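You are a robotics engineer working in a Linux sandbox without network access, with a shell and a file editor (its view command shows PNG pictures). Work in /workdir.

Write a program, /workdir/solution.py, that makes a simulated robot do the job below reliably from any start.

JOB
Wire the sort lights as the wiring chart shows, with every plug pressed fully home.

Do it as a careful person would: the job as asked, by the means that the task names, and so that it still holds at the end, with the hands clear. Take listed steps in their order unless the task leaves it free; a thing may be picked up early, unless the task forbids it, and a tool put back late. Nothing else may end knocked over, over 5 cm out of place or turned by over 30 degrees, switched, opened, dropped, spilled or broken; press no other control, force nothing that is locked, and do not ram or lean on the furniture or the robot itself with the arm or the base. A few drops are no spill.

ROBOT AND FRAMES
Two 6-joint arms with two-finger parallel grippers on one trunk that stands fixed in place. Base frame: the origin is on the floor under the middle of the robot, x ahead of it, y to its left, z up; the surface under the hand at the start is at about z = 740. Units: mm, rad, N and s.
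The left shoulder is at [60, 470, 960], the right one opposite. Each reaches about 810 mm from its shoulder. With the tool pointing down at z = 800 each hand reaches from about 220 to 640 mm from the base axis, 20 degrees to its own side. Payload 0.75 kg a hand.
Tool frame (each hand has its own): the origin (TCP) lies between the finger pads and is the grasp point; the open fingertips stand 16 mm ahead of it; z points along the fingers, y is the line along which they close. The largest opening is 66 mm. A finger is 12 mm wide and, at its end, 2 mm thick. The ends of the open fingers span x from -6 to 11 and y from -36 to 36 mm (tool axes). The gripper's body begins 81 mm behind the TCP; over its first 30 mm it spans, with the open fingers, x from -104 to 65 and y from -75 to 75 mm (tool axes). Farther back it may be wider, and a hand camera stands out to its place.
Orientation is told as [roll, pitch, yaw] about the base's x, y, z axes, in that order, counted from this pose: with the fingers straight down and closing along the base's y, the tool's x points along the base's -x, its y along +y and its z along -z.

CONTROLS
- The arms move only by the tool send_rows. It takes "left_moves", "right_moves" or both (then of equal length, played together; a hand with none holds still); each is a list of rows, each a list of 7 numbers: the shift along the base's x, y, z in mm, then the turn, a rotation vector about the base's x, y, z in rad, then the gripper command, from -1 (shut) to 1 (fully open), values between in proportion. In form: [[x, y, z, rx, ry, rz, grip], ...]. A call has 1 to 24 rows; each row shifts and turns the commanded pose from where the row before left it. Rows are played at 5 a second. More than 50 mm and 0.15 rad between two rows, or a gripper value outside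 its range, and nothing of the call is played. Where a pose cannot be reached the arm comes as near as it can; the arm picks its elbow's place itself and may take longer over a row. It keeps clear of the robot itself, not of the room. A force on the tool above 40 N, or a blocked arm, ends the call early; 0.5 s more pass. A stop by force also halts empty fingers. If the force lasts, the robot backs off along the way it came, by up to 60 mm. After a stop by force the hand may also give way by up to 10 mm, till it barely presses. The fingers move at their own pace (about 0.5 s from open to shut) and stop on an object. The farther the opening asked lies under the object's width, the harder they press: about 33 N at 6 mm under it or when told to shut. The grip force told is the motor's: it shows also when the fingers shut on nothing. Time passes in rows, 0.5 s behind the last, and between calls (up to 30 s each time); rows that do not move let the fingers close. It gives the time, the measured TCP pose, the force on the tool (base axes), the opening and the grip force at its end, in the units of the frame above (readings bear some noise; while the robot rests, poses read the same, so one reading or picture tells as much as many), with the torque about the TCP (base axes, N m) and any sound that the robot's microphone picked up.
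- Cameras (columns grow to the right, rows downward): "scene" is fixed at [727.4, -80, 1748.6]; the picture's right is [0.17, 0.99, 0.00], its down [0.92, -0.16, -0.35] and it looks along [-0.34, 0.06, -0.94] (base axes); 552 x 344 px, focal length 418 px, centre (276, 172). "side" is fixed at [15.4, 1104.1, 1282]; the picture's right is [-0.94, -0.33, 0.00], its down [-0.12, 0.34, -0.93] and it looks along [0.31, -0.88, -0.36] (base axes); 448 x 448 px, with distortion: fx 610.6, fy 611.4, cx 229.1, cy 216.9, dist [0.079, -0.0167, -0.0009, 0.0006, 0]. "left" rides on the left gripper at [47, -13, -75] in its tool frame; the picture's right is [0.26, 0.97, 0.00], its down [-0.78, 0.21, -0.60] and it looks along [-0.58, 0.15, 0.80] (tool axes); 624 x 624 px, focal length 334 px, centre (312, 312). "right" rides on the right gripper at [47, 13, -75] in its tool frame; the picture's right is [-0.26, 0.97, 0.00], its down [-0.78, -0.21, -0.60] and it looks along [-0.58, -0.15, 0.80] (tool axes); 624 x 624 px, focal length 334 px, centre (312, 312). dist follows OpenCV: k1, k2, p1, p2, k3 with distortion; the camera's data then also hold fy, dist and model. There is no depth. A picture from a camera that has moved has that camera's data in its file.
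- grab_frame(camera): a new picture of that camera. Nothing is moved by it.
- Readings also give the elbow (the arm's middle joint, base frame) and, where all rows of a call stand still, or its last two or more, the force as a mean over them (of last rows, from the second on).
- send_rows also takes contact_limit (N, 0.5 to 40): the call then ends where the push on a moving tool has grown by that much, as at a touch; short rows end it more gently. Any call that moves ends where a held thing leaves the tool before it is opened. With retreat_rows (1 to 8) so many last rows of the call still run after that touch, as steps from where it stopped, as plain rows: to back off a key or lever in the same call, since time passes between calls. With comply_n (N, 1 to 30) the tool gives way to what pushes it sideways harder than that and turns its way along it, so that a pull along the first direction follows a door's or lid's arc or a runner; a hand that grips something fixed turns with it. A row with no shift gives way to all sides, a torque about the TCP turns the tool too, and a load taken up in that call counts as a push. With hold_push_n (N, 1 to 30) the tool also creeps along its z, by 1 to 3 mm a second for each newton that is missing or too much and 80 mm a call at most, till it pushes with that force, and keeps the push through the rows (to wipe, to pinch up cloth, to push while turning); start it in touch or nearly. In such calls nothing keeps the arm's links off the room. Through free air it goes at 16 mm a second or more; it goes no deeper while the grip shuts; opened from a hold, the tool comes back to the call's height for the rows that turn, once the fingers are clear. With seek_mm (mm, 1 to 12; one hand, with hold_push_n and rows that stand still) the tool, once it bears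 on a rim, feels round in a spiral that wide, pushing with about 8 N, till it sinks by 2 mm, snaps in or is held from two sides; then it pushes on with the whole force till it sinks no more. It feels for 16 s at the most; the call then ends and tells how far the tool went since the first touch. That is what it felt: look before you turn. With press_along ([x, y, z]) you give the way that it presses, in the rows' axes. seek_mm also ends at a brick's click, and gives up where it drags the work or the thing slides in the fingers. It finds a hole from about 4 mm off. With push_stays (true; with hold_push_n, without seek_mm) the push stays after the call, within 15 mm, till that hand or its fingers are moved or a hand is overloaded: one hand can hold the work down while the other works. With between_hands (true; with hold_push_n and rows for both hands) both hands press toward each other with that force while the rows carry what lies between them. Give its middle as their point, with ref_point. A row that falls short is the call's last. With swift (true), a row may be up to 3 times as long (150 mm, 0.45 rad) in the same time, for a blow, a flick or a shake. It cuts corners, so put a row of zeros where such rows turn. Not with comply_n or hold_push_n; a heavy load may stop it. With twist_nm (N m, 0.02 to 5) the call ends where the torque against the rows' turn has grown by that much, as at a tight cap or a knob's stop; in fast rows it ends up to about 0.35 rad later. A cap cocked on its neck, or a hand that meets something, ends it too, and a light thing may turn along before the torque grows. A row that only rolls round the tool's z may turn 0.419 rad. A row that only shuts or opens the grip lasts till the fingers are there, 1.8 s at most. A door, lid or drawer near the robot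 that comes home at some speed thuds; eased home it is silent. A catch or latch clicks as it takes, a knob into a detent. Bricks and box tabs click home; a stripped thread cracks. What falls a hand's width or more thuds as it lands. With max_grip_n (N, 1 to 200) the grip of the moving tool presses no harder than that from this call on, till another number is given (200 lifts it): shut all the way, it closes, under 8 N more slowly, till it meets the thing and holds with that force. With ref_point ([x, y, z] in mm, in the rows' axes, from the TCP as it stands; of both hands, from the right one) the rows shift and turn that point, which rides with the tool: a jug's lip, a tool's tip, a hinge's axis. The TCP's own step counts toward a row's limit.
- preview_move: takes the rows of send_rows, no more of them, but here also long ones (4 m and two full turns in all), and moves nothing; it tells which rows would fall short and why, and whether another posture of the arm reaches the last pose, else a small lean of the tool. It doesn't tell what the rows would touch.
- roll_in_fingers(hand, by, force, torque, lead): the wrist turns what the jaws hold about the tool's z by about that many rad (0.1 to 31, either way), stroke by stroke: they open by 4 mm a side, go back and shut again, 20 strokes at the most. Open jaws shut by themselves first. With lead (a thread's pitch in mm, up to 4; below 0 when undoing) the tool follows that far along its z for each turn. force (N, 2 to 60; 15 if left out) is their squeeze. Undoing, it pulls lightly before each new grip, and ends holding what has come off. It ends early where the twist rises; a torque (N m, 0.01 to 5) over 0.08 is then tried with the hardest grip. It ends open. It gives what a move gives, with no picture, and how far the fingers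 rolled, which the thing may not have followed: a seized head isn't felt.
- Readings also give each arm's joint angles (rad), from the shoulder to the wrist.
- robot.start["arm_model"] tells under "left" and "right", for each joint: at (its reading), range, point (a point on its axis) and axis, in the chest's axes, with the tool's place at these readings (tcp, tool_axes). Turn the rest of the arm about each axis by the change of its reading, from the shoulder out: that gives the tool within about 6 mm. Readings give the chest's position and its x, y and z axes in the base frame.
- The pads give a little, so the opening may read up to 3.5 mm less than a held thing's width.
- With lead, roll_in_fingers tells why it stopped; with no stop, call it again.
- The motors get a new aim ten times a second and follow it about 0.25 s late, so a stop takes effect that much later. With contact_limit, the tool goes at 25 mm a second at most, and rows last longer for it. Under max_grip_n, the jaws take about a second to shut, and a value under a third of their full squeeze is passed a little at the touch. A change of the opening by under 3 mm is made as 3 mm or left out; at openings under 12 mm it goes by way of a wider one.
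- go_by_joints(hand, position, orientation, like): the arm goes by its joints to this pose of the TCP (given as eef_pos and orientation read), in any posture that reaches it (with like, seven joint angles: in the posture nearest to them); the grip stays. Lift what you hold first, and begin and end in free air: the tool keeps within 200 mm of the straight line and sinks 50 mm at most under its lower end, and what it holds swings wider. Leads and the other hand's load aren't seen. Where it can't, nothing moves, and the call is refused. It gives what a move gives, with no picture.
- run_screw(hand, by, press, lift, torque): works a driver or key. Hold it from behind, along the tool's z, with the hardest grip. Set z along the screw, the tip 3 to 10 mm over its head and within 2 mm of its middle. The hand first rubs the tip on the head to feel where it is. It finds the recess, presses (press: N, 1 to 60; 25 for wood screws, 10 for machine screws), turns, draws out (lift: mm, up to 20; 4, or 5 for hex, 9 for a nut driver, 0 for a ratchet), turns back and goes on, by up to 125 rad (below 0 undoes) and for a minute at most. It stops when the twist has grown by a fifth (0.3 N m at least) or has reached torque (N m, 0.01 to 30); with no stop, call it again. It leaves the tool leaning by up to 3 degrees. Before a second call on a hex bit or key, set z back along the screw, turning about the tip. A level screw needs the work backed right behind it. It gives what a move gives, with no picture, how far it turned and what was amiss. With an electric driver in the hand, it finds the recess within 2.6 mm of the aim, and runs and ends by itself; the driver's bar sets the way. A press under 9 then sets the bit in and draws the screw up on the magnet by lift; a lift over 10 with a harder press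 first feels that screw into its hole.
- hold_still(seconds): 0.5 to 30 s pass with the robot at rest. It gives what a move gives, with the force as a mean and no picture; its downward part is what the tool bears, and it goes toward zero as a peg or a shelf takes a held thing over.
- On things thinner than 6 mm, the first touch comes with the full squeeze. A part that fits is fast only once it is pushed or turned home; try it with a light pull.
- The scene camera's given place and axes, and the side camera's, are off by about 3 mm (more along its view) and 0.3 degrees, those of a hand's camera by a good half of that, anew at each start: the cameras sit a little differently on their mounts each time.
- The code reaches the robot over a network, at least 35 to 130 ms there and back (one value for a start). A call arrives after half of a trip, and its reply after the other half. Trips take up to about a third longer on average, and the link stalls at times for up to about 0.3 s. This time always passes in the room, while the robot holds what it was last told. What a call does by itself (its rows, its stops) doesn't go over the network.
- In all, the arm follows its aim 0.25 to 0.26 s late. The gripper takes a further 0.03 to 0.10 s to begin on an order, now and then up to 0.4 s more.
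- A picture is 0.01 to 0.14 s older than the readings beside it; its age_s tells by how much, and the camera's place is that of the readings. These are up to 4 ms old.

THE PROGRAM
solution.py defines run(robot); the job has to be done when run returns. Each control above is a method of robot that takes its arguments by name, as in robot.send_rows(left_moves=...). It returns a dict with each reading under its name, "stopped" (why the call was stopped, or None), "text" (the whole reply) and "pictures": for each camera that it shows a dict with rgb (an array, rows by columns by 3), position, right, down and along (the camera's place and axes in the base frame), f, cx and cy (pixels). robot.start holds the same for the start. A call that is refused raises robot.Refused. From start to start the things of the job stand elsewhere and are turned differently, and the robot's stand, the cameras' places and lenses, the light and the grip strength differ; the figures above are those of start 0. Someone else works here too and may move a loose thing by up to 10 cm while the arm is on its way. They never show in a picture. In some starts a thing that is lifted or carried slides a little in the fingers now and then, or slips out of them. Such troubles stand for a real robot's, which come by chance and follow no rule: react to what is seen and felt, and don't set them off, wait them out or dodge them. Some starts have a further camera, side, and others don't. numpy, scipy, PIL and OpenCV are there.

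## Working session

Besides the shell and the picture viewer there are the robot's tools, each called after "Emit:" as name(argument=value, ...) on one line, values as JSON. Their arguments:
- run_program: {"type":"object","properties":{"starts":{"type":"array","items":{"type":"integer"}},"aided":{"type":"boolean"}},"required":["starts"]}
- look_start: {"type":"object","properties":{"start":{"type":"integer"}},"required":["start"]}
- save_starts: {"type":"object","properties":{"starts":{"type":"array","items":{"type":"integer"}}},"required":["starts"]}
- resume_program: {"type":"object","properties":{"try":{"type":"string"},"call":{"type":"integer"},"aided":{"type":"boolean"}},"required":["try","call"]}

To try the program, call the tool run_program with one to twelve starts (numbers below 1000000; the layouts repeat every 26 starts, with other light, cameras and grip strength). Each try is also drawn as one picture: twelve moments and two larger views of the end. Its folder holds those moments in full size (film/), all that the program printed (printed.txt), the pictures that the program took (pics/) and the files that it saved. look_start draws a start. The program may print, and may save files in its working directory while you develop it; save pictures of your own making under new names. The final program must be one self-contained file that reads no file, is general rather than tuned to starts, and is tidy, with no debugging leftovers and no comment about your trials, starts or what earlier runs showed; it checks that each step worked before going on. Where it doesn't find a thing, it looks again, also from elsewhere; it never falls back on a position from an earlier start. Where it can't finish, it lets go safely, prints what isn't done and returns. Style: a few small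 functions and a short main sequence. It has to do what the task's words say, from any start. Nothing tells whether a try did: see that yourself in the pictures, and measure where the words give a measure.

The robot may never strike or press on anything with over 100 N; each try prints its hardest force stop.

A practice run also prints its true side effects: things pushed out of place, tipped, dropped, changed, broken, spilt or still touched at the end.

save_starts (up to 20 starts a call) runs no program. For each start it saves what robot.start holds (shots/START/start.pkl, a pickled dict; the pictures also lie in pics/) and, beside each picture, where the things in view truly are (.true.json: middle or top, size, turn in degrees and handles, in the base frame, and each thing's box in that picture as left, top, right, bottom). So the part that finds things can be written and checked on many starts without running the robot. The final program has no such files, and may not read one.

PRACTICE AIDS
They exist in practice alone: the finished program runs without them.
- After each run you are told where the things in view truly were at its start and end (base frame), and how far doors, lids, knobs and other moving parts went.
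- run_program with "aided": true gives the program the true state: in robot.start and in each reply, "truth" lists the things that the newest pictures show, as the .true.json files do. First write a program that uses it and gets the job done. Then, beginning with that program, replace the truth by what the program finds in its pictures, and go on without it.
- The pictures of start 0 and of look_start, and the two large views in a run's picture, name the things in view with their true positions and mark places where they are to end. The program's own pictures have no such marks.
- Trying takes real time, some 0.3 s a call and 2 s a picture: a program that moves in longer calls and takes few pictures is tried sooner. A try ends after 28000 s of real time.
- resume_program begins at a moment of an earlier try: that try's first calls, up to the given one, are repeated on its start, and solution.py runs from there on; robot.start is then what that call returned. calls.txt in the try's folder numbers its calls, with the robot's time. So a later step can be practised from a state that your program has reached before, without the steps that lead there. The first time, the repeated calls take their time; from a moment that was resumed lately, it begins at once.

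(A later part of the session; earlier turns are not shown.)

Emit:
run_program(starts=[3,4,6,7,8,9,13,25])

```text
start 3: the program ran to its end; ended at 1057 s after 863 calls; force stops 0; side effects: none; picture: runs/024_start3/film.png
truly, at the start (base frame, mm): power lead middle [291.0, 275.0, 744.0]; power plug middle [388.0, 320.0, 746.0], turned -79.0 degrees; power plug middle [395.0, 268.0, 747.0], turned -77.0 degrees; scanner lead middle [321.0, 68.0, 743.0]; scanner plug middle [424.0, 49.0, 746.0], turned -115.0 degrees; scanner plug middle [402.0, 1.0, 746.0], turned -115.0 degrees; link lead middle [296.0, 407.0, 743.0]; link plug middle [397.0, 444.0, 747.0], turned -84.0 degrees; link plug middle [403.0, 392.0, 747.0], turned -84.0 degrees; link lead middle [327.0, 226.0, 743.0]; link plug middle [427.0, 186.0, 747.0], turned -125.0 degrees; link plug middle [396.0, 144.0, 747.0], turned -125.0 degrees; link lead middle [266.0, -60.0, 743.0]; link plug middle [372.0, -77.0, 747.0], turned -113.0 degrees; link plug middle [351.0, -125.0, 747.0], turned -113.0 degrees; link lead middle [272.0, -185.0, 743.0]
truly, at the end (base frame, mm): power lead middle [495.0, 305.0, 814.0]; power plug middle [505.0, 420.0, 796.0], turned 91.0 degrees; power plug middle [505.0, 242.0, 796.0], turned 88.0 degrees; scanner lead middle [546.0, 261.0, 843.0]; scanner plug middle [505.0, 330.0, 797.0], turned 90.0 degrees; scanner plug middle [505.0, 193.0, 797.0], turned 91.0 degrees; link lead middle [506.0, 54.0, 821.0]; link plug middle [505.0, 142.0, 794.0], turned 90.0 degrees; link plug middle [505.0, 72.0, 794.0], turned 90.0 degrees; link lead middle [547.0, 40.0, 840.0]; link plug middle [505.0, -26.0, 794.0], turned 90.0 degrees; link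 plug middle [505.0, 28.0, 794.0], turned 89.0 degrees; link lead middle [547.0, -69.0, 865.0]; link plug middle [505.0, -70.0, 794.0], turned 90.0 degrees; link plug middle [505.0, -124.0, 794.0], turned 90.0 degrees; link lead middle [548.0, -165.0, 861.0]
C OUT - D IN: the arm has not arrived
C OUT - D IN: this hand cannot bring the plug to its socket as it holds it
B OUT - C IN: this hand cannot bring the plug to its socket as it holds it
CONTROLLER OUT - A IN: this hand cannot bring the plug to its socket as it holds it
All leads are wired, and their plugs pressed home.

start 4: the program ran to its end; ended at 1319 s after 1141 calls; force stops 1, the hardest at 46 N; side effects: none; picture: runs/024_start4/film.png
truly, at the start (base frame, mm): power lead middle [356.0, 331.0, 743.0]; power plug middle [461.0, 340.0, 746.0], turned -99.0 degrees; power plug middle [453.0, 289.0, 746.0], turned -99.0 degrees; scanner lead middle [327.0, 60.0, 743.0]; scanner plug middle [403.0, 132.0, 746.0], turned -60.0 degrees; scanner plug middle [429.0, 87.0, 746.0], turned -60.0 degrees; link lead middle [326.0, 438.0, 743.0]; link plug middle [433.0, 449.0, 747.0], turned -98.0 degrees; link plug middle [425.0, 398.0, 747.0], turned -98.0 degrees; link lead middle [376.0, 168.0, 743.0]; link plug middle [470.0, 218.0, 747.0], turned -73.0 degrees; link plug middle [485.0, 168.0, 747.0], turned -73.0 degrees; link lead middle [328.0, -38.0, 744.0]; link plug middle [427.0, 5.0, 747.0], turned -81.0 degrees; link plug middle [435.0, -47.0, 747.0], turned -81.0 degrees; link lead middle [264.0, -78.0, 743.0]
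truly, at the end (base frame, mm): power lead middle [550.0, 353.0, 815.0]; power plug middle [555.0, 470.0, 796.0], turned 179.0 degrees; power plug middle [554.0, 292.0, 797.0], turned 89.0 degrees; scanner lead middle [581.0, 312.0, 871.0]; scanner plug middle [555.0, 380.0, 797.0], turned 90.0 degrees; scanner plug middle [555.0, 243.0, 797.0], turned 91.0 degrees; link lead middle [603.0, 170.0, 872.0]; link plug middle [555.0, 122.0, 794.0], turned 90.0 degrees; link plug middle [555.0, 192.0, 794.0], turned 90.0 degrees; link lead middle [545.0, 0.0, 815.0]; link plug middle [555.0, 24.0, 794.0], turned 90.0 degrees; link plug middle [555.0, 78.0, 794.0], turned 90.0 degrees; link lead middle [562.0, -106.0, 837.0]; link plug middle [555.0, -74.0, 794.0], turned 89.0 degrees; link plug middle [555.0, -20.0, 794.0], turned -90.0 degrees; link lead middle [544.0, -190.0, 814.0]
C OUT - D IN: the fingers do not hold the plug
C OUT - D IN: the fingers do not hold the plug
C OUT - D IN: this hand cannot bring the plug to its socket as it holds it
C OUT - D IN: this hand cannot bring the plug to its socket as it holds it
C OUT - D IN: the fingers do not hold the plug
C OUT - D IN: the fingers do not hold the plug
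C OUT - D IN: the fingers do not hold the plug
C OUT - D IN: stopped in row 3 (right hand): the force on the tool passed its limit at 46 N (the readings are from after the stop); the commanded pose is now the measured one
B OUT - C IN: this hand cannot bring the plug to its socket as it holds it
A OUT - B IN: no straight way
A OUT - B IN: this hand cannot bring the plug to its socket as it holds it
A OUT - B IN: this hand cannot bring the plug to its socket as it holds it
CONTROLLER OUT - A IN: this hand cannot bring the plug to its socket as it holds it
CONTROLLER OUT - A IN: no hand can take the plug
CONTROLLER OUT - A IN: this hand cannot bring the plug to its socket as it holds it
CONTROLLER OUT - A IN: this hand cannot bring the plug to its socket as it holds it
All leads are wired, and their plugs pressed home.

start 6: the program ran to its end; ended at 1100 s after 943 calls; force stops 0; side effects: none; picture: runs/024_start6/film.png
truly, at the start (base frame, mm): power lead middle [307.0, 336.0, 743.0]; power plug middle [410.0, 358.0, 746.0], turned -92.0 degrees; power plug middle [409.0, 306.0, 746.0], turned -92.0 degrees; scanner lead middle [249.0, 160.0, 743.0]; scanner plug middle [351.0, 135.0, 746.0], turned -118.0 degrees; scanner plug middle [327.0, 89.0, 746.0], turned -118.0 degrees; link lead middle [310.0, 415.0, 743.0]; link plug middle [395.0, 482.0, 747.0], turned -65.0 degrees; link plug middle [416.0, 435.0, 747.0], turned -65.0 degrees; link lead middle [265.0, 220.0, 745.0]; link plug middle [367.0, 257.0, 747.0], turned -83.0 degrees; link plug middle [371.0, 204.0, 747.0], turned -83.0 degrees; link lead middle [279.0, -15.0, 743.0]; link plug middle [380.0, 23.0, 747.0], turned -84.0 degrees; link plug middle [386.0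, -29.0, 747.0], turned -84.0 degrees; link lead middle [306.0, -175.0, 743.0]
truly, at the end (base frame, mm): power lead middle [501.0, 364.0, 831.0]; power plug middle [505.0, 292.0, 797.0], turned 86.0 degrees; power plug middle [505.0, 470.0, 796.0], turned 89.0 degrees; scanner lead middle [533.0, 311.0, 870.0]; scanner plug middle [505.0, 380.0, 797.0], turned 92.0 degrees; scanner plug middle [505.0, 242.0, 797.0], turned 91.0 degrees; link lead middle [487.0, 116.0, 802.0]; link plug middle [505.0, 192.0, 794.0], turned 90.0 degrees; link plug middle [505.0, 122.0, 794.0], turned 90.0 degrees; link lead middle [540.0, 85.0, 867.0]; link plug middle [505.0, 78.0, 794.0], turned 90.0 degrees; link plug middle [505.0, 24.0, 794.0], turned 90.0 degrees; link lead middle [546.0, -20.0, 867.0]; link plug middle [505.0, -20.0, 794.0], turned 90.0 degrees; link plug middle [505.0, -74.0, 794.0], turned 90.0 degrees; link lead middle [559.0, -149.0, 853.0]
A OUT - B IN: the fingers do not hold the plug
A OUT - B IN: this hand cannot bring the plug to its socket as it holds it
A OUT - B IN: this hand cannot bring the plug to its socket as it holds it
CONTROLLER OUT - A IN: this hand cannot bring the plug to its socket as it holds it
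pressing in CONTROLLER DC: stopped in row 1 (left hand): the held thing left the tool; the commanded pose is now the measured one
All leads are wired, and their plugs pressed home.

start 7: the program ran to its end; ended at 1018 s after 892 calls; force stops 0; side effects: none; picture: runs/024_start7/film.png
truly, at the start (base frame, mm): power lead middle [327.0, 93.0, 743.0]; power plug middle [385.0, 161.0, 746.0], turned -69.0 degrees; power plug middle [442.0, 128.0, 746.0], turned -64.0 degrees; scanner lead middle [297.0, -39.0, 743.0]; scanner plug middle [398.0, -12.0, 746.0], turned -89.0 degrees; scanner plug middle [399.0, -64.0, 746.0], turned -89.0 degrees; link lead middle [293.0, 311.0, 743.0]; link plug middle [400.0, 301.0, 747.0], turned -109.0 degrees; link plug middle [383.0, 252.0, 747.0], turned -109.0 degrees; link lead middle [347.0, 89.0, 747.0]; link plug middle [457.0, 84.0, 748.0], turned -106.0 degrees; link plug middle [437.0, 32.0, 747.0], turned -104.0 degrees; link lead middle [327.0, -156.0, 743.0]; link plug middle [432.0, -132.0, 747.0], turned -91.0 degrees; link plug middle [431.0, -184.0, 747.0], turned -91.0 degrees; link lead middle [282.0, -237.0, 743.0]
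truly, at the end (base frame, mm): power lead middle [551.0, 201.0, 814.0]; power plug middle [555.0, 320.0, 796.0], turned 89.0 degrees; power plug middle [555.0, 142.0, 796.0], turned 90.0 degrees; scanner lead middle [499.0, 104.0, 772.0]; scanner plug middle [555.0, 92.0, 797.0], turned 90.0 degrees; scanner plug middle [423.0, 231.0, 746.0], turned -143.0 degrees; link lead middle [589.0, -9.0, 885.0]; link plug middle [555.0, -28.0, 794.0], turned 90.0 degrees; link plug middle [555.0, 42.0, 794.0], turned 90.0 degrees; link lead middle [604.0, -112.0, 872.0]; link plug middle [555.0, -126.0, 794.0], turned 90.0 degrees; link plug middle [555.0, -72.0, 794.0], turned 90.0 degrees; link lead middle [611.0, -222.0, 840.0]; link plug middle [555.0, -224.0, 794.0], turned 91.0 degrees; link plug middle [555.0, -170.0, 794.0], turned 90.0 degrees; link lead middle [604.0, -266.0, 841.0]
A OUT - B IN: this hand cannot bring the plug to its socket as it holds it
SCANNER DATA - CONTROLLER DATA: this hand cannot bring the plug to its socket as it holds it
SCANNER DATA - CONTROLLER DATA: the fingers do not hold the plug
SCANNER DATA - CONTROLLER DATA: the fingers do not hold the plug
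SCANNER DATA - CONTROLLER DATA: the fingers do not hold the plug
SCANNER DATA - CONTROLLER DATA: the fingers do not hold the plug
SCANNER DATA - CONTROLLER DATA: the fingers do not hold the plug
SCANNER DATA - CONTROLLER DATA: the fingers do not hold the plug
SCANNER DATA - CONTROLLER DATA: no straight way
SCANNER DATA - CONTROLLER DATA: the fingers do not hold the plug
SCANNER DATA - CONTROLLER DATA: the plug is not where it was seen
SCANNER DATA - CONTROLLER DATA: the fingers do not hold the plug
Not done: no plug is home in SCANNER DATA.

start 8: the program ran to its end; ended at 1389 s after 1218 calls; force stops 0; side effects: none; picture: runs/024_start8/film.png
truly, at the start (base frame, mm): power lead middle [347.0, 355.0, 744.0]; power plug middle [442.0, 318.0, 746.0], turned -126.0 degrees; power plug middle [420.0, 276.0, 746.0], turned -126.0 degrees; scanner lead middle [333.0, 97.0, 743.0]; scanner plug middle [436.0, 119.0, 746.0], turned -92.0 degrees; scanner plug middle [434.0, 67.0, 746.0], turned -92.0 degrees; link lead middle [366.0, 425.0, 745.0]; link plug middle [467.0, 462.0, 747.0], turned -83.0 degrees; link plug middle [473.0, 411.0, 747.0], turned -83.0 degrees; link lead middle [346.0, 178.0, 743.0]; link plug middle [446.0, 218.0, 747.0], turned -82.0 degrees; link plug middle [453.0, 166.0, 747.0], turned -82.0 degrees; link lead middle [343.0, -7.0, 743.0]; link plug middle [448.0, 17.0, 747.0], turned -91.0 degrees; link plug middle [447.0, -35.0, 747.0], turned -91.0 degrees; link lead middle [300.0, -93.0, 743.0]
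truly, at the end (base frame, mm): power lead middle [598.0, 374.0, 860.0]; power plug middle [555.0, 470.0, 796.0], turned -91.0 degrees; power plug middle [555.0, 292.0, 796.0], turned 90.0 degrees; scanner lead middle [605.0, 319.0, 863.0]; scanner plug middle [555.0, 242.0, 797.0], turned 90.0 degrees; scanner plug middle [555.0, 380.0, 796.0], turned 90.0 degrees; link lead middle [516.0, 102.0, 779.0]; link plug middle [424.0, 145.0, 748.0], turned 113.0 degrees; link plug middle [555.0, 122.0, 794.0], turned 89.0 degrees; link lead middle [549.0, 39.0, 795.0]; link plug middle [555.0, 24.0, 794.0], turned 90.0 degrees; link plug middle [555.0, 78.0, 794.0], turned 91.0 degrees; link lead middle [609.0, -42.0, 822.0]; link plug middle [555.0, -21.0, 794.0], turned 89.0 degrees; link plug middle [555.0, -74.0, 794.0], turned 90.0 degrees; link lead middle [590.0, -101.0, 840.0]
D OUT - BUZZER IN: no hand can take the plug
D OUT - BUZZER IN: no hand can take the plug
D OUT - BUZZER IN: no hand can take the plug
D OUT - BUZZER IN: this hand cannot bring the plug to its socket as it holds it
B OUT - C IN: this hand cannot bring the plug to its socket as it holds it
A OUT - B IN: this hand cannot bring the plug to its socket as it holds it
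CONTROLLER OUT - A IN: this hand cannot bring the plug to its socket as it holds it
CONTROLLER OUT - A IN: the plug does not find the socket CONTROLLER OUT
CONTROLLER OUT - A IN: the fingers do not hold the plug
CONTROLLER OUT - A IN: the fingers do not hold the plug
CONTROLLER OUT - A IN: the fingers do not hold the plug
CONTROLLER OUT - A IN: the fingers do not hold the plug
CONTROLLER OUT - A IN: the fingers do not hold the plug
CONTROLLER OUT - A IN: the fingers do not hold the plug
CONTROLLER OUT - A IN: the fingers do not hold the plug
CONTROLLER OUT - A IN: the fingers do not hold the plug
CONTROLLER OUT - A IN: the fingers do not hold the plug
Not done: no plug is home in CONTROLLER OUT.

start 9: the program ran to its end; ended at 1163 s after 1008 calls; force stops 0; side effects: none; picture: runs/024_start9/film.png
truly, at the start (base frame, mm): power lead middle [353.0, 332.0, 743.0]; power plug middle [453.0, 366.0, 746.0], turned -85.0 degrees; power plug middle [457.0, 314.0, 746.0], turned -85.0 degrees; scanner lead middle [364.0, 146.0, 745.0]; scanner plug middle [469.0, 94.0, 746.0], turned -125.0 degrees; scanner plug middle [409.0, 64.0, 746.0], turned -127.0 degrees; link lead middle [320.0, 499.0, 743.0]; link plug middle [423.0, 469.0, 747.0], turned -120.0 degrees; link plug middle [397.0, 424.0, 747.0], turned -120.0 degrees; link lead middle [345.0, 176.0, 744.0]; link plug middle [434.0, 231.0, 747.0], turned -73.0 degrees; link plug middle [455.0, 183.0, 747.0], turned -75.0 degrees; link lead middle [291.0, -9.0, 743.0]; link plug middle [398.0, -14.0, 747.0], turned -107.0 degrees; link plug middle [383.0, -64.0, 747.0], turned -107.0 degrees; link lead middle [328.0, -94.0, 743.0]
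truly, at the end (base frame, mm): power lead middle [543.0, 353.0, 814.0]; power plug middle [554.0, 470.0, 797.0], turned 88.0 degrees; power plug middle [555.0, 292.0, 796.0], turned 89.0 degrees; scanner lead middle [550.0, 281.0, 795.0]; scanner plug middle [437.0, 257.0, 754.0], turned 39.0 degrees; scanner plug middle [555.0, 242.0, 797.0], turned 91.0 degrees; link lead middle [605.0, 168.0, 870.0]; link plug middle [555.0, 122.0, 794.0], turned 90.0 degrees; link plug middle [555.0, 192.0, 794.0], turned 90.0 degrees; link lead middle [543.0, 11.0, 808.0]; link plug middle [555.0, 24.0, 794.0], turned 90.0 degrees; link plug middle [555.0, 78.0, 794.0], turned 90.0 degrees; link lead middle [609.0, -41.0, 830.0]; link plug middle [555.0, -20.0, 794.0], turned 89.0 degrees; link plug middle [555.0, -74.0, 794.0], turned 90.0 degrees; link lead middle [597.0, -106.0, 838.0]
B OUT - C IN: this hand cannot bring the plug to its socket as it holds it
A OUT - B IN: the fingers do not hold the plug
A OUT - B IN: the fingers do not hold the plug
A OUT - B IN: no straight way
SCANNER DATA - CONTROLLER DATA: the fingers do not hold the plug
SCANNER DATA - CONTROLLER DATA: the fingers do not hold the plug
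SCANNER DATA - CONTROLLER DATA: the fingers do not hold the plug
SCANNER DATA - CONTROLLER DATA: the fingers do not hold the plug
SCANNER DATA - CONTROLLER DATA: the fingers do not hold the plug
SCANNER DATA - CONTROLLER DATA: the fingers do not hold the plug
SCANNER DATA - CONTROLLER DATA: the fingers do not hold the plug
SCANNER DATA - CONTROLLER DATA: the fingers do not hold the plug
SCANNER DATA - CONTROLLER DATA: the plug sits badly in the fingers
SCANNER DATA - CONTROLLER DATA: this hand cannot bring the plug to its socket as it holds it
SCANNER DATA - CONTROLLER DATA: this hand cannot bring the plug to its socket as it holds it
Not done: no plug is home in SCANNER DATA.

start 13: the program ran to its end; ended at 1424 s after 1286 calls; force stops 0; side effects: none; picture: runs/024_start13/film.png
truly, at the start (base frame, mm): power lead middle [360.0, 184.0, 743.0]; power plug middle [439.0, 254.0, 746.0], turned -63.0 degrees; power plug middle [463.0, 207.0, 746.0], turned -63.0 degrees; scanner lead middle [279.0, 48.0, 743.0]; scanner plug middle [375.0, 92.0, 746.0], turned -79.0 degrees; scanner plug middle [384.0, 41.0, 746.0], turned -79.0 degrees; link lead middle [364.0, 379.0, 743.0]; link plug middle [471.0, 396.0, 747.0], turned -95.0 degrees; link plug middle [466.0, 344.0, 747.0], turned -95.0 degrees; link lead middle [364.0, 71.0, 749.0]; link plug middle [463.0, 112.0, 747.0], turned -83.0 degrees; link plug middle [470.0, 60.0, 747.0], turned -83.0 degrees; link lead middle [337.0, -87.0, 743.0]; link plug middle [439.0, -119.0, 747.0], turned -121.0 degrees; link plug middle [412.0, -163.0, 747.0], turned -121.0 degrees; link lead middle [355.0, -216.0, 743.0]
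truly, at the end (base frame, mm): power lead middle [553.0, 239.0, 827.0]; power plug middle [555.0, 370.0, 796.0], turned 88.0 degrees; power plug middle [555.0, 191.0, 796.0], turned 89.0 degrees; scanner lead middle [563.0, 206.0, 817.0]; scanner plug middle [555.0, 143.0, 797.0], turned 89.0 degrees; scanner plug middle [555.0, 280.0, 797.0], turned -89.0 degrees; link lead middle [364.0, 379.0, 743.0]; link plug middle [471.0, 396.0, 747.0], turned -95.0 degrees; link plug middle [466.0, 344.0, 747.0], turned -95.0 degrees; link lead middle [608.0, 54.0, 844.0]; link plug middle [555.0, 23.0, 794.0], turned -90.0 degrees; link plug middle [555.0, 92.0, 794.0], turned -90.0 degrees; link lead middle [604.0, -60.0, 827.0]; link plug middle [555.0, -22.0, 794.0], turned 90.0 degrees; link plug middle [555.0, -76.0, 794.0], turned 90.0 degrees; link lead middle [597.0, -207.0, 836.0]
D OUT - BUZZER IN: this hand cannot bring the plug to its socket as it holds it
D OUT - BUZZER IN: this hand cannot bring the plug to its socket as it holds it
D OUT - BUZZER IN: this hand cannot bring the plug to its socket as it holds it
D OUT - BUZZER IN: this hand cannot bring the plug to its socket as it holds it
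D OUT - BUZZER IN: this hand cannot bring the plug to its socket as it holds it
D OUT - BUZZER IN: this hand cannot bring the plug to its socket as it holds it
D OUT - BUZZER IN: this hand cannot bring the plug to its socket as it holds it
D OUT - BUZZER IN: this hand cannot bring the plug to its socket as it holds it
D OUT - BUZZER IN: this hand cannot bring the plug to its socket as it holds it
D OUT - BUZZER IN: this hand cannot bring the plug to its socket as it holds it
D OUT - BUZZER IN: this hand cannot bring the plug to its socket as it holds it
B OUT - C IN: the other end of the lead in B OUT is not found
A OUT - B IN: this hand cannot bring the plug to its socket as it holds it
pressing in SCANNER DATA: stopped in row 2 (left hand): the held thing left the tool; the commanded pose is now the measured one
SCANNER DATA - CONTROLLER DATA: the plug has not stayed in SCANNER DATA
SCANNER DATA - CONTROLLER DATA: no straight way
SCANNER DATA - CONTROLLER DATA: the plug is not where it was seen
pressing in SCANNER DATA: stopped in row 2 (left hand): the held thing left the tool; the commanded pose is now the measured one
CONTROLLER OUT - A IN: the fingers do not hold the plug
CONTROLLER OUT - A IN: the fingers do not hold the plug
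Not done: no plug is home in C IN, D OUT.

start 25: the program ran to its end; ended at 1386 s after 1219 calls; force stops 0; side effects: light lead3 a on the floor; light lead3 b on the floor; picture: runs/024_start25/film.png
truly, at the start (base frame, mm): power lead middle [321.0, 164.0, 743.0]; power plug middle [425.0, 196.0, 746.0], turned -81.0 degrees; power plug middle [420.0, 153.0, 746.0], turned -82.0 degrees; scanner lead middle [356.0, -105.0, 743.0]; scanner plug middle [450.0, -58.0, 746.0], turned -77.0 degrees; scanner plug middle [461.0, -109.0, 746.0], turned -77.0 degrees; link lead middle [338.0, 353.0, 743.0]; link plug middle [445.0, 343.0, 747.0], turned -109.0 degrees; link plug middle [428.0, 294.0, 747.0], turned -109.0 degrees; link lead middle [370.0, 82.0, 743.0]; link plug middle [478.0, 91.0, 747.0], turned -96.0 degrees; link plug middle [468.0, 40.0, 747.0], turned -102.0 degrees; link lead middle [375.0, -211.0, 743.0]; link plug middle [475.0, -174.0, 747.0], turned -84.0 degrees; link plug middle [481.0, -225.0, 747.0], turned -83.0 degrees; link lead middle [305.0, -279.0, 743.0]
truly, at the end (base frame, mm): power lead middle [545.0, 200.0, 820.0]; power plug middle [555.0, 319.0, 797.0], turned 89.0 degrees; power plug middle [555.0, 143.0, 796.0], turned 90.0 degrees; scanner lead middle [537.0, 147.0, 812.0]; scanner plug middle [555.0, 230.0, 797.0], turned -92.0 degrees; scanner plug middle [555.0, 93.0, 797.0], turned 88.0 degrees; link lead middle [538.0, -89.0, 802.0]; link plug middle [555.0, -126.0, 794.0], turned 90.0 degrees; link plug middle [555.0, -72.0, 794.0], turned 90.0 degrees; link lead middle [122.0, -188.0, 50.0]; link plug middle [267.0, -146.0, 15.0], turned -99.0 degrees; link plug middle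 [84.0, -328.0, 12.0], turned -149.0 degrees; link lead middle [611.0, -204.0, 844.0]; link plug middle [555.0, -170.0, 794.0], turned 90.0 degrees; link plug middle [555.0, -224.0, 794.0], turned 90.0 degrees; link lead middle [599.0, -267.0, 862.0]
D OUT - BUZZER IN: this hand cannot bring the plug to its socket as it holds it
D OUT - BUZZER IN: this hand cannot bring the plug to its socket as it holds it
D OUT - BUZZER IN: the fingers do not hold the plug
D OUT - BUZZER IN: the fingers do not hold the plug
D OUT - BUZZER IN: the fingers do not hold the plug
D OUT - BUZZER IN: the fingers do not hold the plug
C OUT - D IN: this hand cannot bring the plug to its socket as it holds it
A OUT - B IN: this hand cannot bring the plug to its socket as it holds it
A OUT - B IN: this hand cannot bring the plug to its socket as it holds it
A OUT - B IN: this hand cannot bring the plug to its socket as it holds it
A OUT - B IN: this hand cannot bring the plug to its socket as it holds it
A OUT - B IN: this hand cannot bring the plug to its socket as it holds it
A OUT - B IN: this hand cannot bring the plug to its socket as it holds it
A OUT - B IN: this hand cannot bring the plug to its socket as it holds it
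SCANNER DATA - CONTROLLER DATA: this hand cannot bring the plug to its socket as it holds it
SCANNER DATA - CONTROLLER DATA: the fingers do not hold the plug
SCANNER DATA - CONTROLLER DATA: no straight way
CONTROLLER OUT - A IN: no link lead is found
Not done: no plug is home in CONTROLLER OUT, A IN.
```

```bash
cd /workdir; cat > dev/p.py <<'E'
import sys,glob,re
# one line per pick attempt
for r in sorted(glob.glob(f'/workdir/runs/{sys.argv[1]}*')):
    if len(sys.argv)>2 and r.split('start')[1] not in sys.argv[2].split(','): continue
    print('==',r[-11:]); cur=''; out=[]; near=''; chk=''
    for l in open(r+'/log.txt',errors='ignore'):
        l=l.strip(); B=re.findall(r'\[([^\]]*)\]',l); I=lambda s:','.join('%.0f'%float(x) for x in s.split())
        if l.startswith('CHECK') and 'step' in l: chk=l.split()[1]
        if l.startswith('PLAN'):
            if cur: out.append(cur)
            m=re.search(r'\] (left|right) (\d+)',l); cur='c%s %s %s%s'%(chk,B[0].replace("'",'').replace('CONTROLLER','CT').replace(', ','/'),m[1][0],m[2])
        elif l.startswith('KEEP') and 'near' in l: cur+=' k'+l.split()[1]
        elif l.startswith('near'): cur+=' %s (%s) (%s)'%(l.split()[1],I(B[0]),I(B[1]))
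        elif l.startswith('picked'): cur+=' op'+l.split()[1][:-1]
        elif l.startswith('LAY'): cur+=' LAY(%s)(%s)'%(I(B[0])[:-4],I(B[2]))
        elif l.startswith('SEATED'): cur+=' OK'
        elif l.startswith('REFUSED'): cur+=' ref'
        elif l.startswith('TROUBLE') and not l.startswith('TROUBLE holding'): cur+=' !'+l[8:34]
    out.append(cur)
    for o in out:
        if len(sys.argv)>3 or not(o.endswith('OK') and '!' not in o): print(o)
E
python3 dev/p.py 024 3,4,6,7,8,9
```

```text
== /024_start3
c132 C OUT/D IN r56 !the arm has not arrived
c186 D IN r64 k33 0.80 (357,-170,754) (-157,16,80) op13.0 LAY(368,-220)(180,25,33) !this hand cannot bring the
c293 C IN r64 k45 0.77 (357,-77,754) (-156,16,71) op13.0 LAY(368,-122)(180,35,25) !this hand cannot bring the
c595 CT OUT l60 k78 0.78 (317,54,751) (165,9,91) op13.0 LAY(367,145)(180,25,147) !this hand cannot bring the
== /024_start4
c161 C OUT/D IN r56 k29 0.77 (369,-91,747) (7,-1,-1) op0.0 !the fingers do not hold th
c176 C OUT/D IN r60 k31 0.81 (363,-40,747) (8,-1,-1) op0.0 !the fingers do not hold th
c241 D IN r56 k42 0.72 (341,-124,755) (139,19,92) op13.0 LAY(421,-173)(180,25,33) !this hand cannot bring the
c269 D IN r72 k47 0.86 (411,-137,749) (169,-2,91) op13.0 LAY(418,-212)(140,35,25) !this hand cannot bring the
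c297 D IN r56 k49 0.78 (397,-206,754) (-150,14,-48) op20.2 !the fingers do not hold th
c310 D IN r64 k51 0.77 (397,-206,755) (-150,15,-49) op20.2 !the fingers do not hold th
c323 D IN r56 k53 0.72 (397,-206,752) (-151,13,-48) op20.0 !the fingers do not hold th
c336 D IN r48 k55 0.57 (395,-205,752) (-153,2,59) !stopped in row 3 (right ha
c438 B OUT r84 k69 0.65 (502,-217,761) (180,45,-3) op16.0 LAY(418,-60)(140,15,0) !this hand cannot bring the
c560 B IN l64 k83 0.73 (468,135,752) (115,5,110) !no straight way
c568 B IN l76 k87 0.75 (468,134,751) (115,2,110) op16.2 LAY(421,203)(180,-0,0) !this hand cannot bring the
c590 B IN l84 k91 0.72 (479,117,750) (108,0,103) op12.8 LAY(461,203)(180,25,147) !this hand cannot bring the
c759 CT OUT/A IN l68 k110 0.88 (434,449,750) (-8,-0,1) op15.8 !this hand cannot bring the !no hand can take the plug
c794 CT OUT/A IN l76 k118 0.84 (434,448,749) (-8,-2,2) op15.8 !this hand cannot bring the
c806 CT OUT/A IN l76 k125 0.84 (434,449,749) (-8,-3,2) op15.8 !this hand cannot bring the
== /024_start6
c337 A OUT/B IN l56 k50 0.84 (366,203,747) (7,0,1) op0.0 !the fingers do not hold th
c399 B IN l56 k58 0.73 (376,146,755) (169,21,88) op12.8 LAY(403,32)(-140,35,155) ref !this hand cannot bring the
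c423 B IN r100 k63 0.67 (443,27,749) (-116,6,1) op15.8 LAY(363,32)(-140,-0,0) !this hand cannot bring the
c641 CT OUT l56 k85 0.79 (288,144,749) (159,-0,88) op12.8 LAY(367,191)(180,25,147) !this hand cannot bring the
c780 POWER DC l84 k101 0.78 (382,281,752) (167,22,1) op11.7 OK !in press stopped in row 1 
== /024_start7
c330 A OUT/B IN l60 k46 0.81 (430,33,747) (-14,-1,0) op15.7 LAY(428,-94)(-40,0,0) !this hand cannot bring the
c499 SCANNER DATA l72 k65 0.75 (387,81,751) (170,-6,82) op11.9 LAY(415,228)(180,25,147) !this hand cannot bring the
c516 SCANNER DATA l64 k69 0.75 (412,226,750) (156,0,136) op20.3 !the fingers do not hold th
c533 SCANNER DATA l72 k71 0.70 (412,226,750) (155,-0,133) op20.6 !the fingers do not hold th
c546 SCANNER DATA l64 k73 0.71 (411,227,751) (155,-1,132) op20.6 !the fingers do not hold th
c559 SCANNER DATA l56 k75 0.72 (411,226,751) (155,0,131) op20.6 !the fingers do not hold th
c571 SCANNER DATA l72 k77 0.67 (411,227,750) (154,4,17) op20.6 !the fingers do not hold th
c584 SCANNER DATA l56 k80 0.74 (411,226,751) (154,-1,133) op20.6 !the fingers do not hold th
c598 SCANNER DATA l48 k83 0.72 (410,226,751) (154,-1,130) !no straight way
c608 SCANNER DATA l56 k86 0.72 (410,226,752) (154,-2,130) op20.6 !the fingers do not hold th
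c623 SCANNER DATA l64 k89 0.38 (402,229,751) (152,9,16) !the plug is not where it w
c633 SCANNER DATA l56 k92 0.73 (409,226,751) (153,-2,133) op20.6 !the fingers do not hold th
== /024_start8
 !no hand can take the plug !no hand can take the plug !no hand can take the plug
c94 D OUT r72 k25 0.87 (426,-302,748) (164,0,92) op12.9 LAY(457,-244)(180,25,33) !this hand cannot bring the
c308 B OUT r84 k49 0.82 (446,-14,752) (176,24,-1) op15.9 LAY(414,-58)(140,15,0) !this hand cannot bring the
c423 B IN l60 k63 0.74 (405,139,755) (124,8,130) op13.1 LAY(416,206)(180,35,155) !this hand cannot bring the
c651 CT OUT l56 k90 0.77 (341,184,752) (149,9,92) op13.1 LAY(453,173)(-140,25,147) !this hand cannot bring the
c673 CT OUT l76 k95 0.79 (442,214,751) (149,10,3) op16.1 LAY(413,53)(-140,-0,0) ref !the plug does not find the
c821 CT OUT l60 k118 0.70 (427,110,753) (-138,-1,147) op20.5 !the fingers do not hold th
c847 CT OUT l52 k126 0.75 (425,115,753) (-143,0,39) op0.0 !the fingers do not hold th
c874 CT OUT l68 k133 0.73 (427,109,753) (-137,1,147) op20.2 !the fingers do not hold th
c898 CT OUT l60 k141 0.75 (424,115,754) (-143,-4,150) op20.5 !the fingers do not hold th
c924 CT OUT l76 k148 0.71 (422,118,754) (-147,4,146) op20.2 !the fingers do not hold th
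c948 CT OUT l72 k156 0.73 (420,123,754) (-150,-4,150) op20.2 !the fingers do not hold th
c974 CT OUT l64 k163 0.72 (419,127,753) (-154,1,26) op20.0 !the fingers do not hold th
c998 CT OUT l72 k171 0.75 (419,131,752) (-156,1,25) op20.0 !the fingers do not hold th
c1024 CT OUT l72 k179 0.75 (418,135,752) (-159,1,24) op20.0 !the fingers do not hold th
== /024_start9
c281 B OUT r76 k43 0.84 (448,-16,754) (177,23,-0) op16.0 LAY(416,-60)(140,15,0) !this hand cannot bring the
c385 B IN l56 k55 0.74 (387,186,753) (139,4,108) op18.9 !the fingers do not hold th
c397 B IN l64 k60 0.67 (389,185,751) (140,-2,113) op18.9 !the fingers do not hold th
c418 B IN l56 k65 0.63 (388,183,752) (142,-7,110) !no straight way
c548 SCANNER DATA l56 k83 0.69 (434,240,752) (-176,10,87) op0.0 !the fingers do not hold th
c563 SCANNER DATA l60 k86 0.73 (466,244,757) (-169,24,25) op20.6 !the fingers do not hold th
c579 SCANNER DATA l68 k88 0.72 (466,245,755) (-170,25,30) op20.4 !the fingers do not hold th
c593 SCANNER DATA l76 k90 0.74 (467,244,757) (-169,25,23) op20.4 !the fingers do not hold th
c606 SCANNER DATA l68 k92 0.77 (468,244,756) (-169,28,25) op20.4 !the fingers do not hold th
c619 SCANNER DATA l76 k94 0.79 (469,242,755) (-168,27,26) op20.0 !the fingers do not hold th
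c633 SCANNER DATA l76 k96 0.73 (469,242,755) (-168,27,28) op20.2 !the fingers do not hold th
c647 SCANNER DATA l68 k98 0.69 (470,242,755) (-167,26,25) op19.6 !the fingers do not hold th
c661 SCANNER DATA l84 k100 0.47 (471,242,754) (-167,28,19) op17.1 ref ref LAY(419,232)(180,15,0) !the plug sits badly in the
c732 SCANNER DATA l76 k108 0.80 (483,266,753) (-122,14,87) op11.8 LAY(459,411)(180,25,147) !this hand cannot bring the
c754 SCANNER DATA l56 k111 0.74 (468,378,758) (-177,21,83) op12.0 LAY(420,261)(180,25,147) !this hand cannot bring the
```

```bash
cd /workdir && python3 dev/p.py 024 13,25; python3 dev/k.py -c 6 -s 300 024_start13 14-37
```

```text
== 024_start13
c98 D OUT r60 k22 0.85 (422,-408,752) (164,3,94) op12.8 LAY(417,-343)(180,25,147) !this hand cannot bring the
c120 D OUT r64 k27 0.88 (467,-380,750) (146,2,91) op12.9 LAY(417,-343)(180,25,147) !this hand cannot bring the
c144 D OUT r68 k30 0.85 (454,-374,749) (146,0,90) op12.8 LAY(458,-343)(180,25,33) !this hand cannot bring the
c164 D OUT r60 k32 0.78 (462,-337,757) (143,25,99) op13.0 LAY(458,-343)(180,35,25) !this hand cannot bring the
c184 D OUT r68 k35 0.66 (471,-330,753) (134,6,69) op12.8 LAY(418,-342)(180,25,33) !this hand cannot bring the
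c205 D OUT r84 k39 0.81 (418,-336,749) (151,1,91) op12.8 LAY(458,-342)(180,25,33) !this hand cannot bring the
c228 D OUT r92 k43 0.65 (451,-333,750) (152,-1,89) op12.8 LAY(450,-334)(152,-1,90) !this hand cannot bring the
c253 D OUT r72 k48 0.70 (452,-340,749) (153,3,91) op12.8 LAY(418,-342)(180,35,25) !this hand cannot bring the
c277 D OUT r72 k52 0.63 (413,-322,752) (170,11,87) op12.8 LAY(458,-342)(180,25,33) !this hand cannot bring the
c300 D OUT r92 k56 0.71 (446,-327,750) (150,0,91) op12.9 LAY(446,-328)(151,-0,90) !this hand cannot bring the
c323 D OUT r64 k61 0.80 (446,-328,751) (152,-2,92) op12.8 LAY(458,-342)(180,25,33) !this hand cannot bring the
c443 B OUT/C IN r64 k73 0.76 (455,-301,751) (120,-10,-20) op15.9 OK !the other end of the lead 
c647 A OUT r84 k102 0.82 (470,-71,757) (-162,29,1) op15.8 LAY(415,-57)(140,0,0) !this hand cannot bring the
c767 SCANNER DATA l56 k120 0.74 (322,67,750) (-155,-11,1) op16.9 !in press stopped in row 2  !the plug has not stayed in
c850 SCANNER DATA l60 k131 0.57 (474,279,754) (-38,17,110) !no straight way
c864 SCANNER DATA l68 k134 0.41 (477,274,746) (-37,1,8) !the plug is not where it w
c875 SCANNER DATA l52 k137 0.59 (471,279,748) (-37,4,-2) op17.0 ref ref !in press stopped in row 2  OK
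c1039 CT OUT l76 k154 0.67 (482,101,758) (149,31,147) op20.1 !the fingers do not hold th
c1052 CT OUT l68 k156 0.51 (482,100,761) (150,32,117) op19.5 !the fingers do not hold th
== 024_start25
c83 D OUT r72 k20 0.86 (428,-449,749) (163,-3,91) op12.8 LAY(415,-394)(180,25,147) !this hand cannot bring the
c101 D OUT r84 k24 0.83 (474,-444,748) (153,2,91) op12.8 LAY(455,-394)(180,25,33) !this hand cannot bring the
c123 D OUT r60 k26 0.59 (464,-382,756) (142,22,64) op19.8 !the fingers do not hold th
c137 D OUT r68 k28 0.70 (464,-382,756) (141,23,-51) op20.0 !the fingers do not hold th
c151 D OUT r60 k30 0.72 (465,-382,757) (141,24,-49) op20.5 !the fingers do not hold th
c164 D OUT r68 k32 0.79 (467,-381,757) (140,23,-37) op20.5 !the fingers do not hold th
c304 D IN r56 k47 0.83 (397,-260,753) (-161,16,79) op13.0 LAY(452,-310)(-140,35,155) !this hand cannot bring the
c539 A OUT/B IN l60 k72 0.78 (464,45,748) (-12,-2,3) op15.8 LAY(428,24)(0,15,0) !this hand cannot bring the
c566 A OUT/B IN l60 k74 0.78 (420,26,749) (-13,-2,91) op12.8 LAY(428,24)(0,25,33) !this hand cannot bring the
c590 A OUT/B IN r56 k76 0.71 (388,6,752) (12,13,93) op13.0 LAY(428,-186)(0,35,155) ref !this hand cannot bring the
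c617 A OUT/B IN l60 k79 0.77 (421,299,749) (-19,1,3) op15.8 LAY(428,24)(0,0,0) !this hand cannot bring the
c694 B IN r68 k91 0.67 (359,-40,750) (-174,0,93) op13.0 LAY(415,-183)(180,35,25) !this hand cannot bring the
c722 B IN r56 k96 0.66 (344,-146,755) (-130,16,91) op13.0 LAY(415,-183)(180,35,25) !this hand cannot bring the
c748 B IN r48 k101 0.61 (341,-143,748) (-131,9,16) op12.8 LAY(415,-184)(180,35,25) !this hand cannot bring the
c818 SCANNER DATA/CT DATA r60 k119 0.73 (446,-57,746) (13,-3,6) op16.7 LAY(430,65)(40,-0,0) !this hand cannot bring the
c912 SCANNER DATA l68 k127 0.74 (416,132,746) (170,-1,6) op0.0 !the fingers do not hold th
c927 SCANNER DATA l68 k129 0.67 (407,122,749) (142,-5,-1) !no straight way
c935 SCANNER DATA l76 k131 0.69 (407,122,748) (142,-6,0) op16.7 OK !no link lead is found
```

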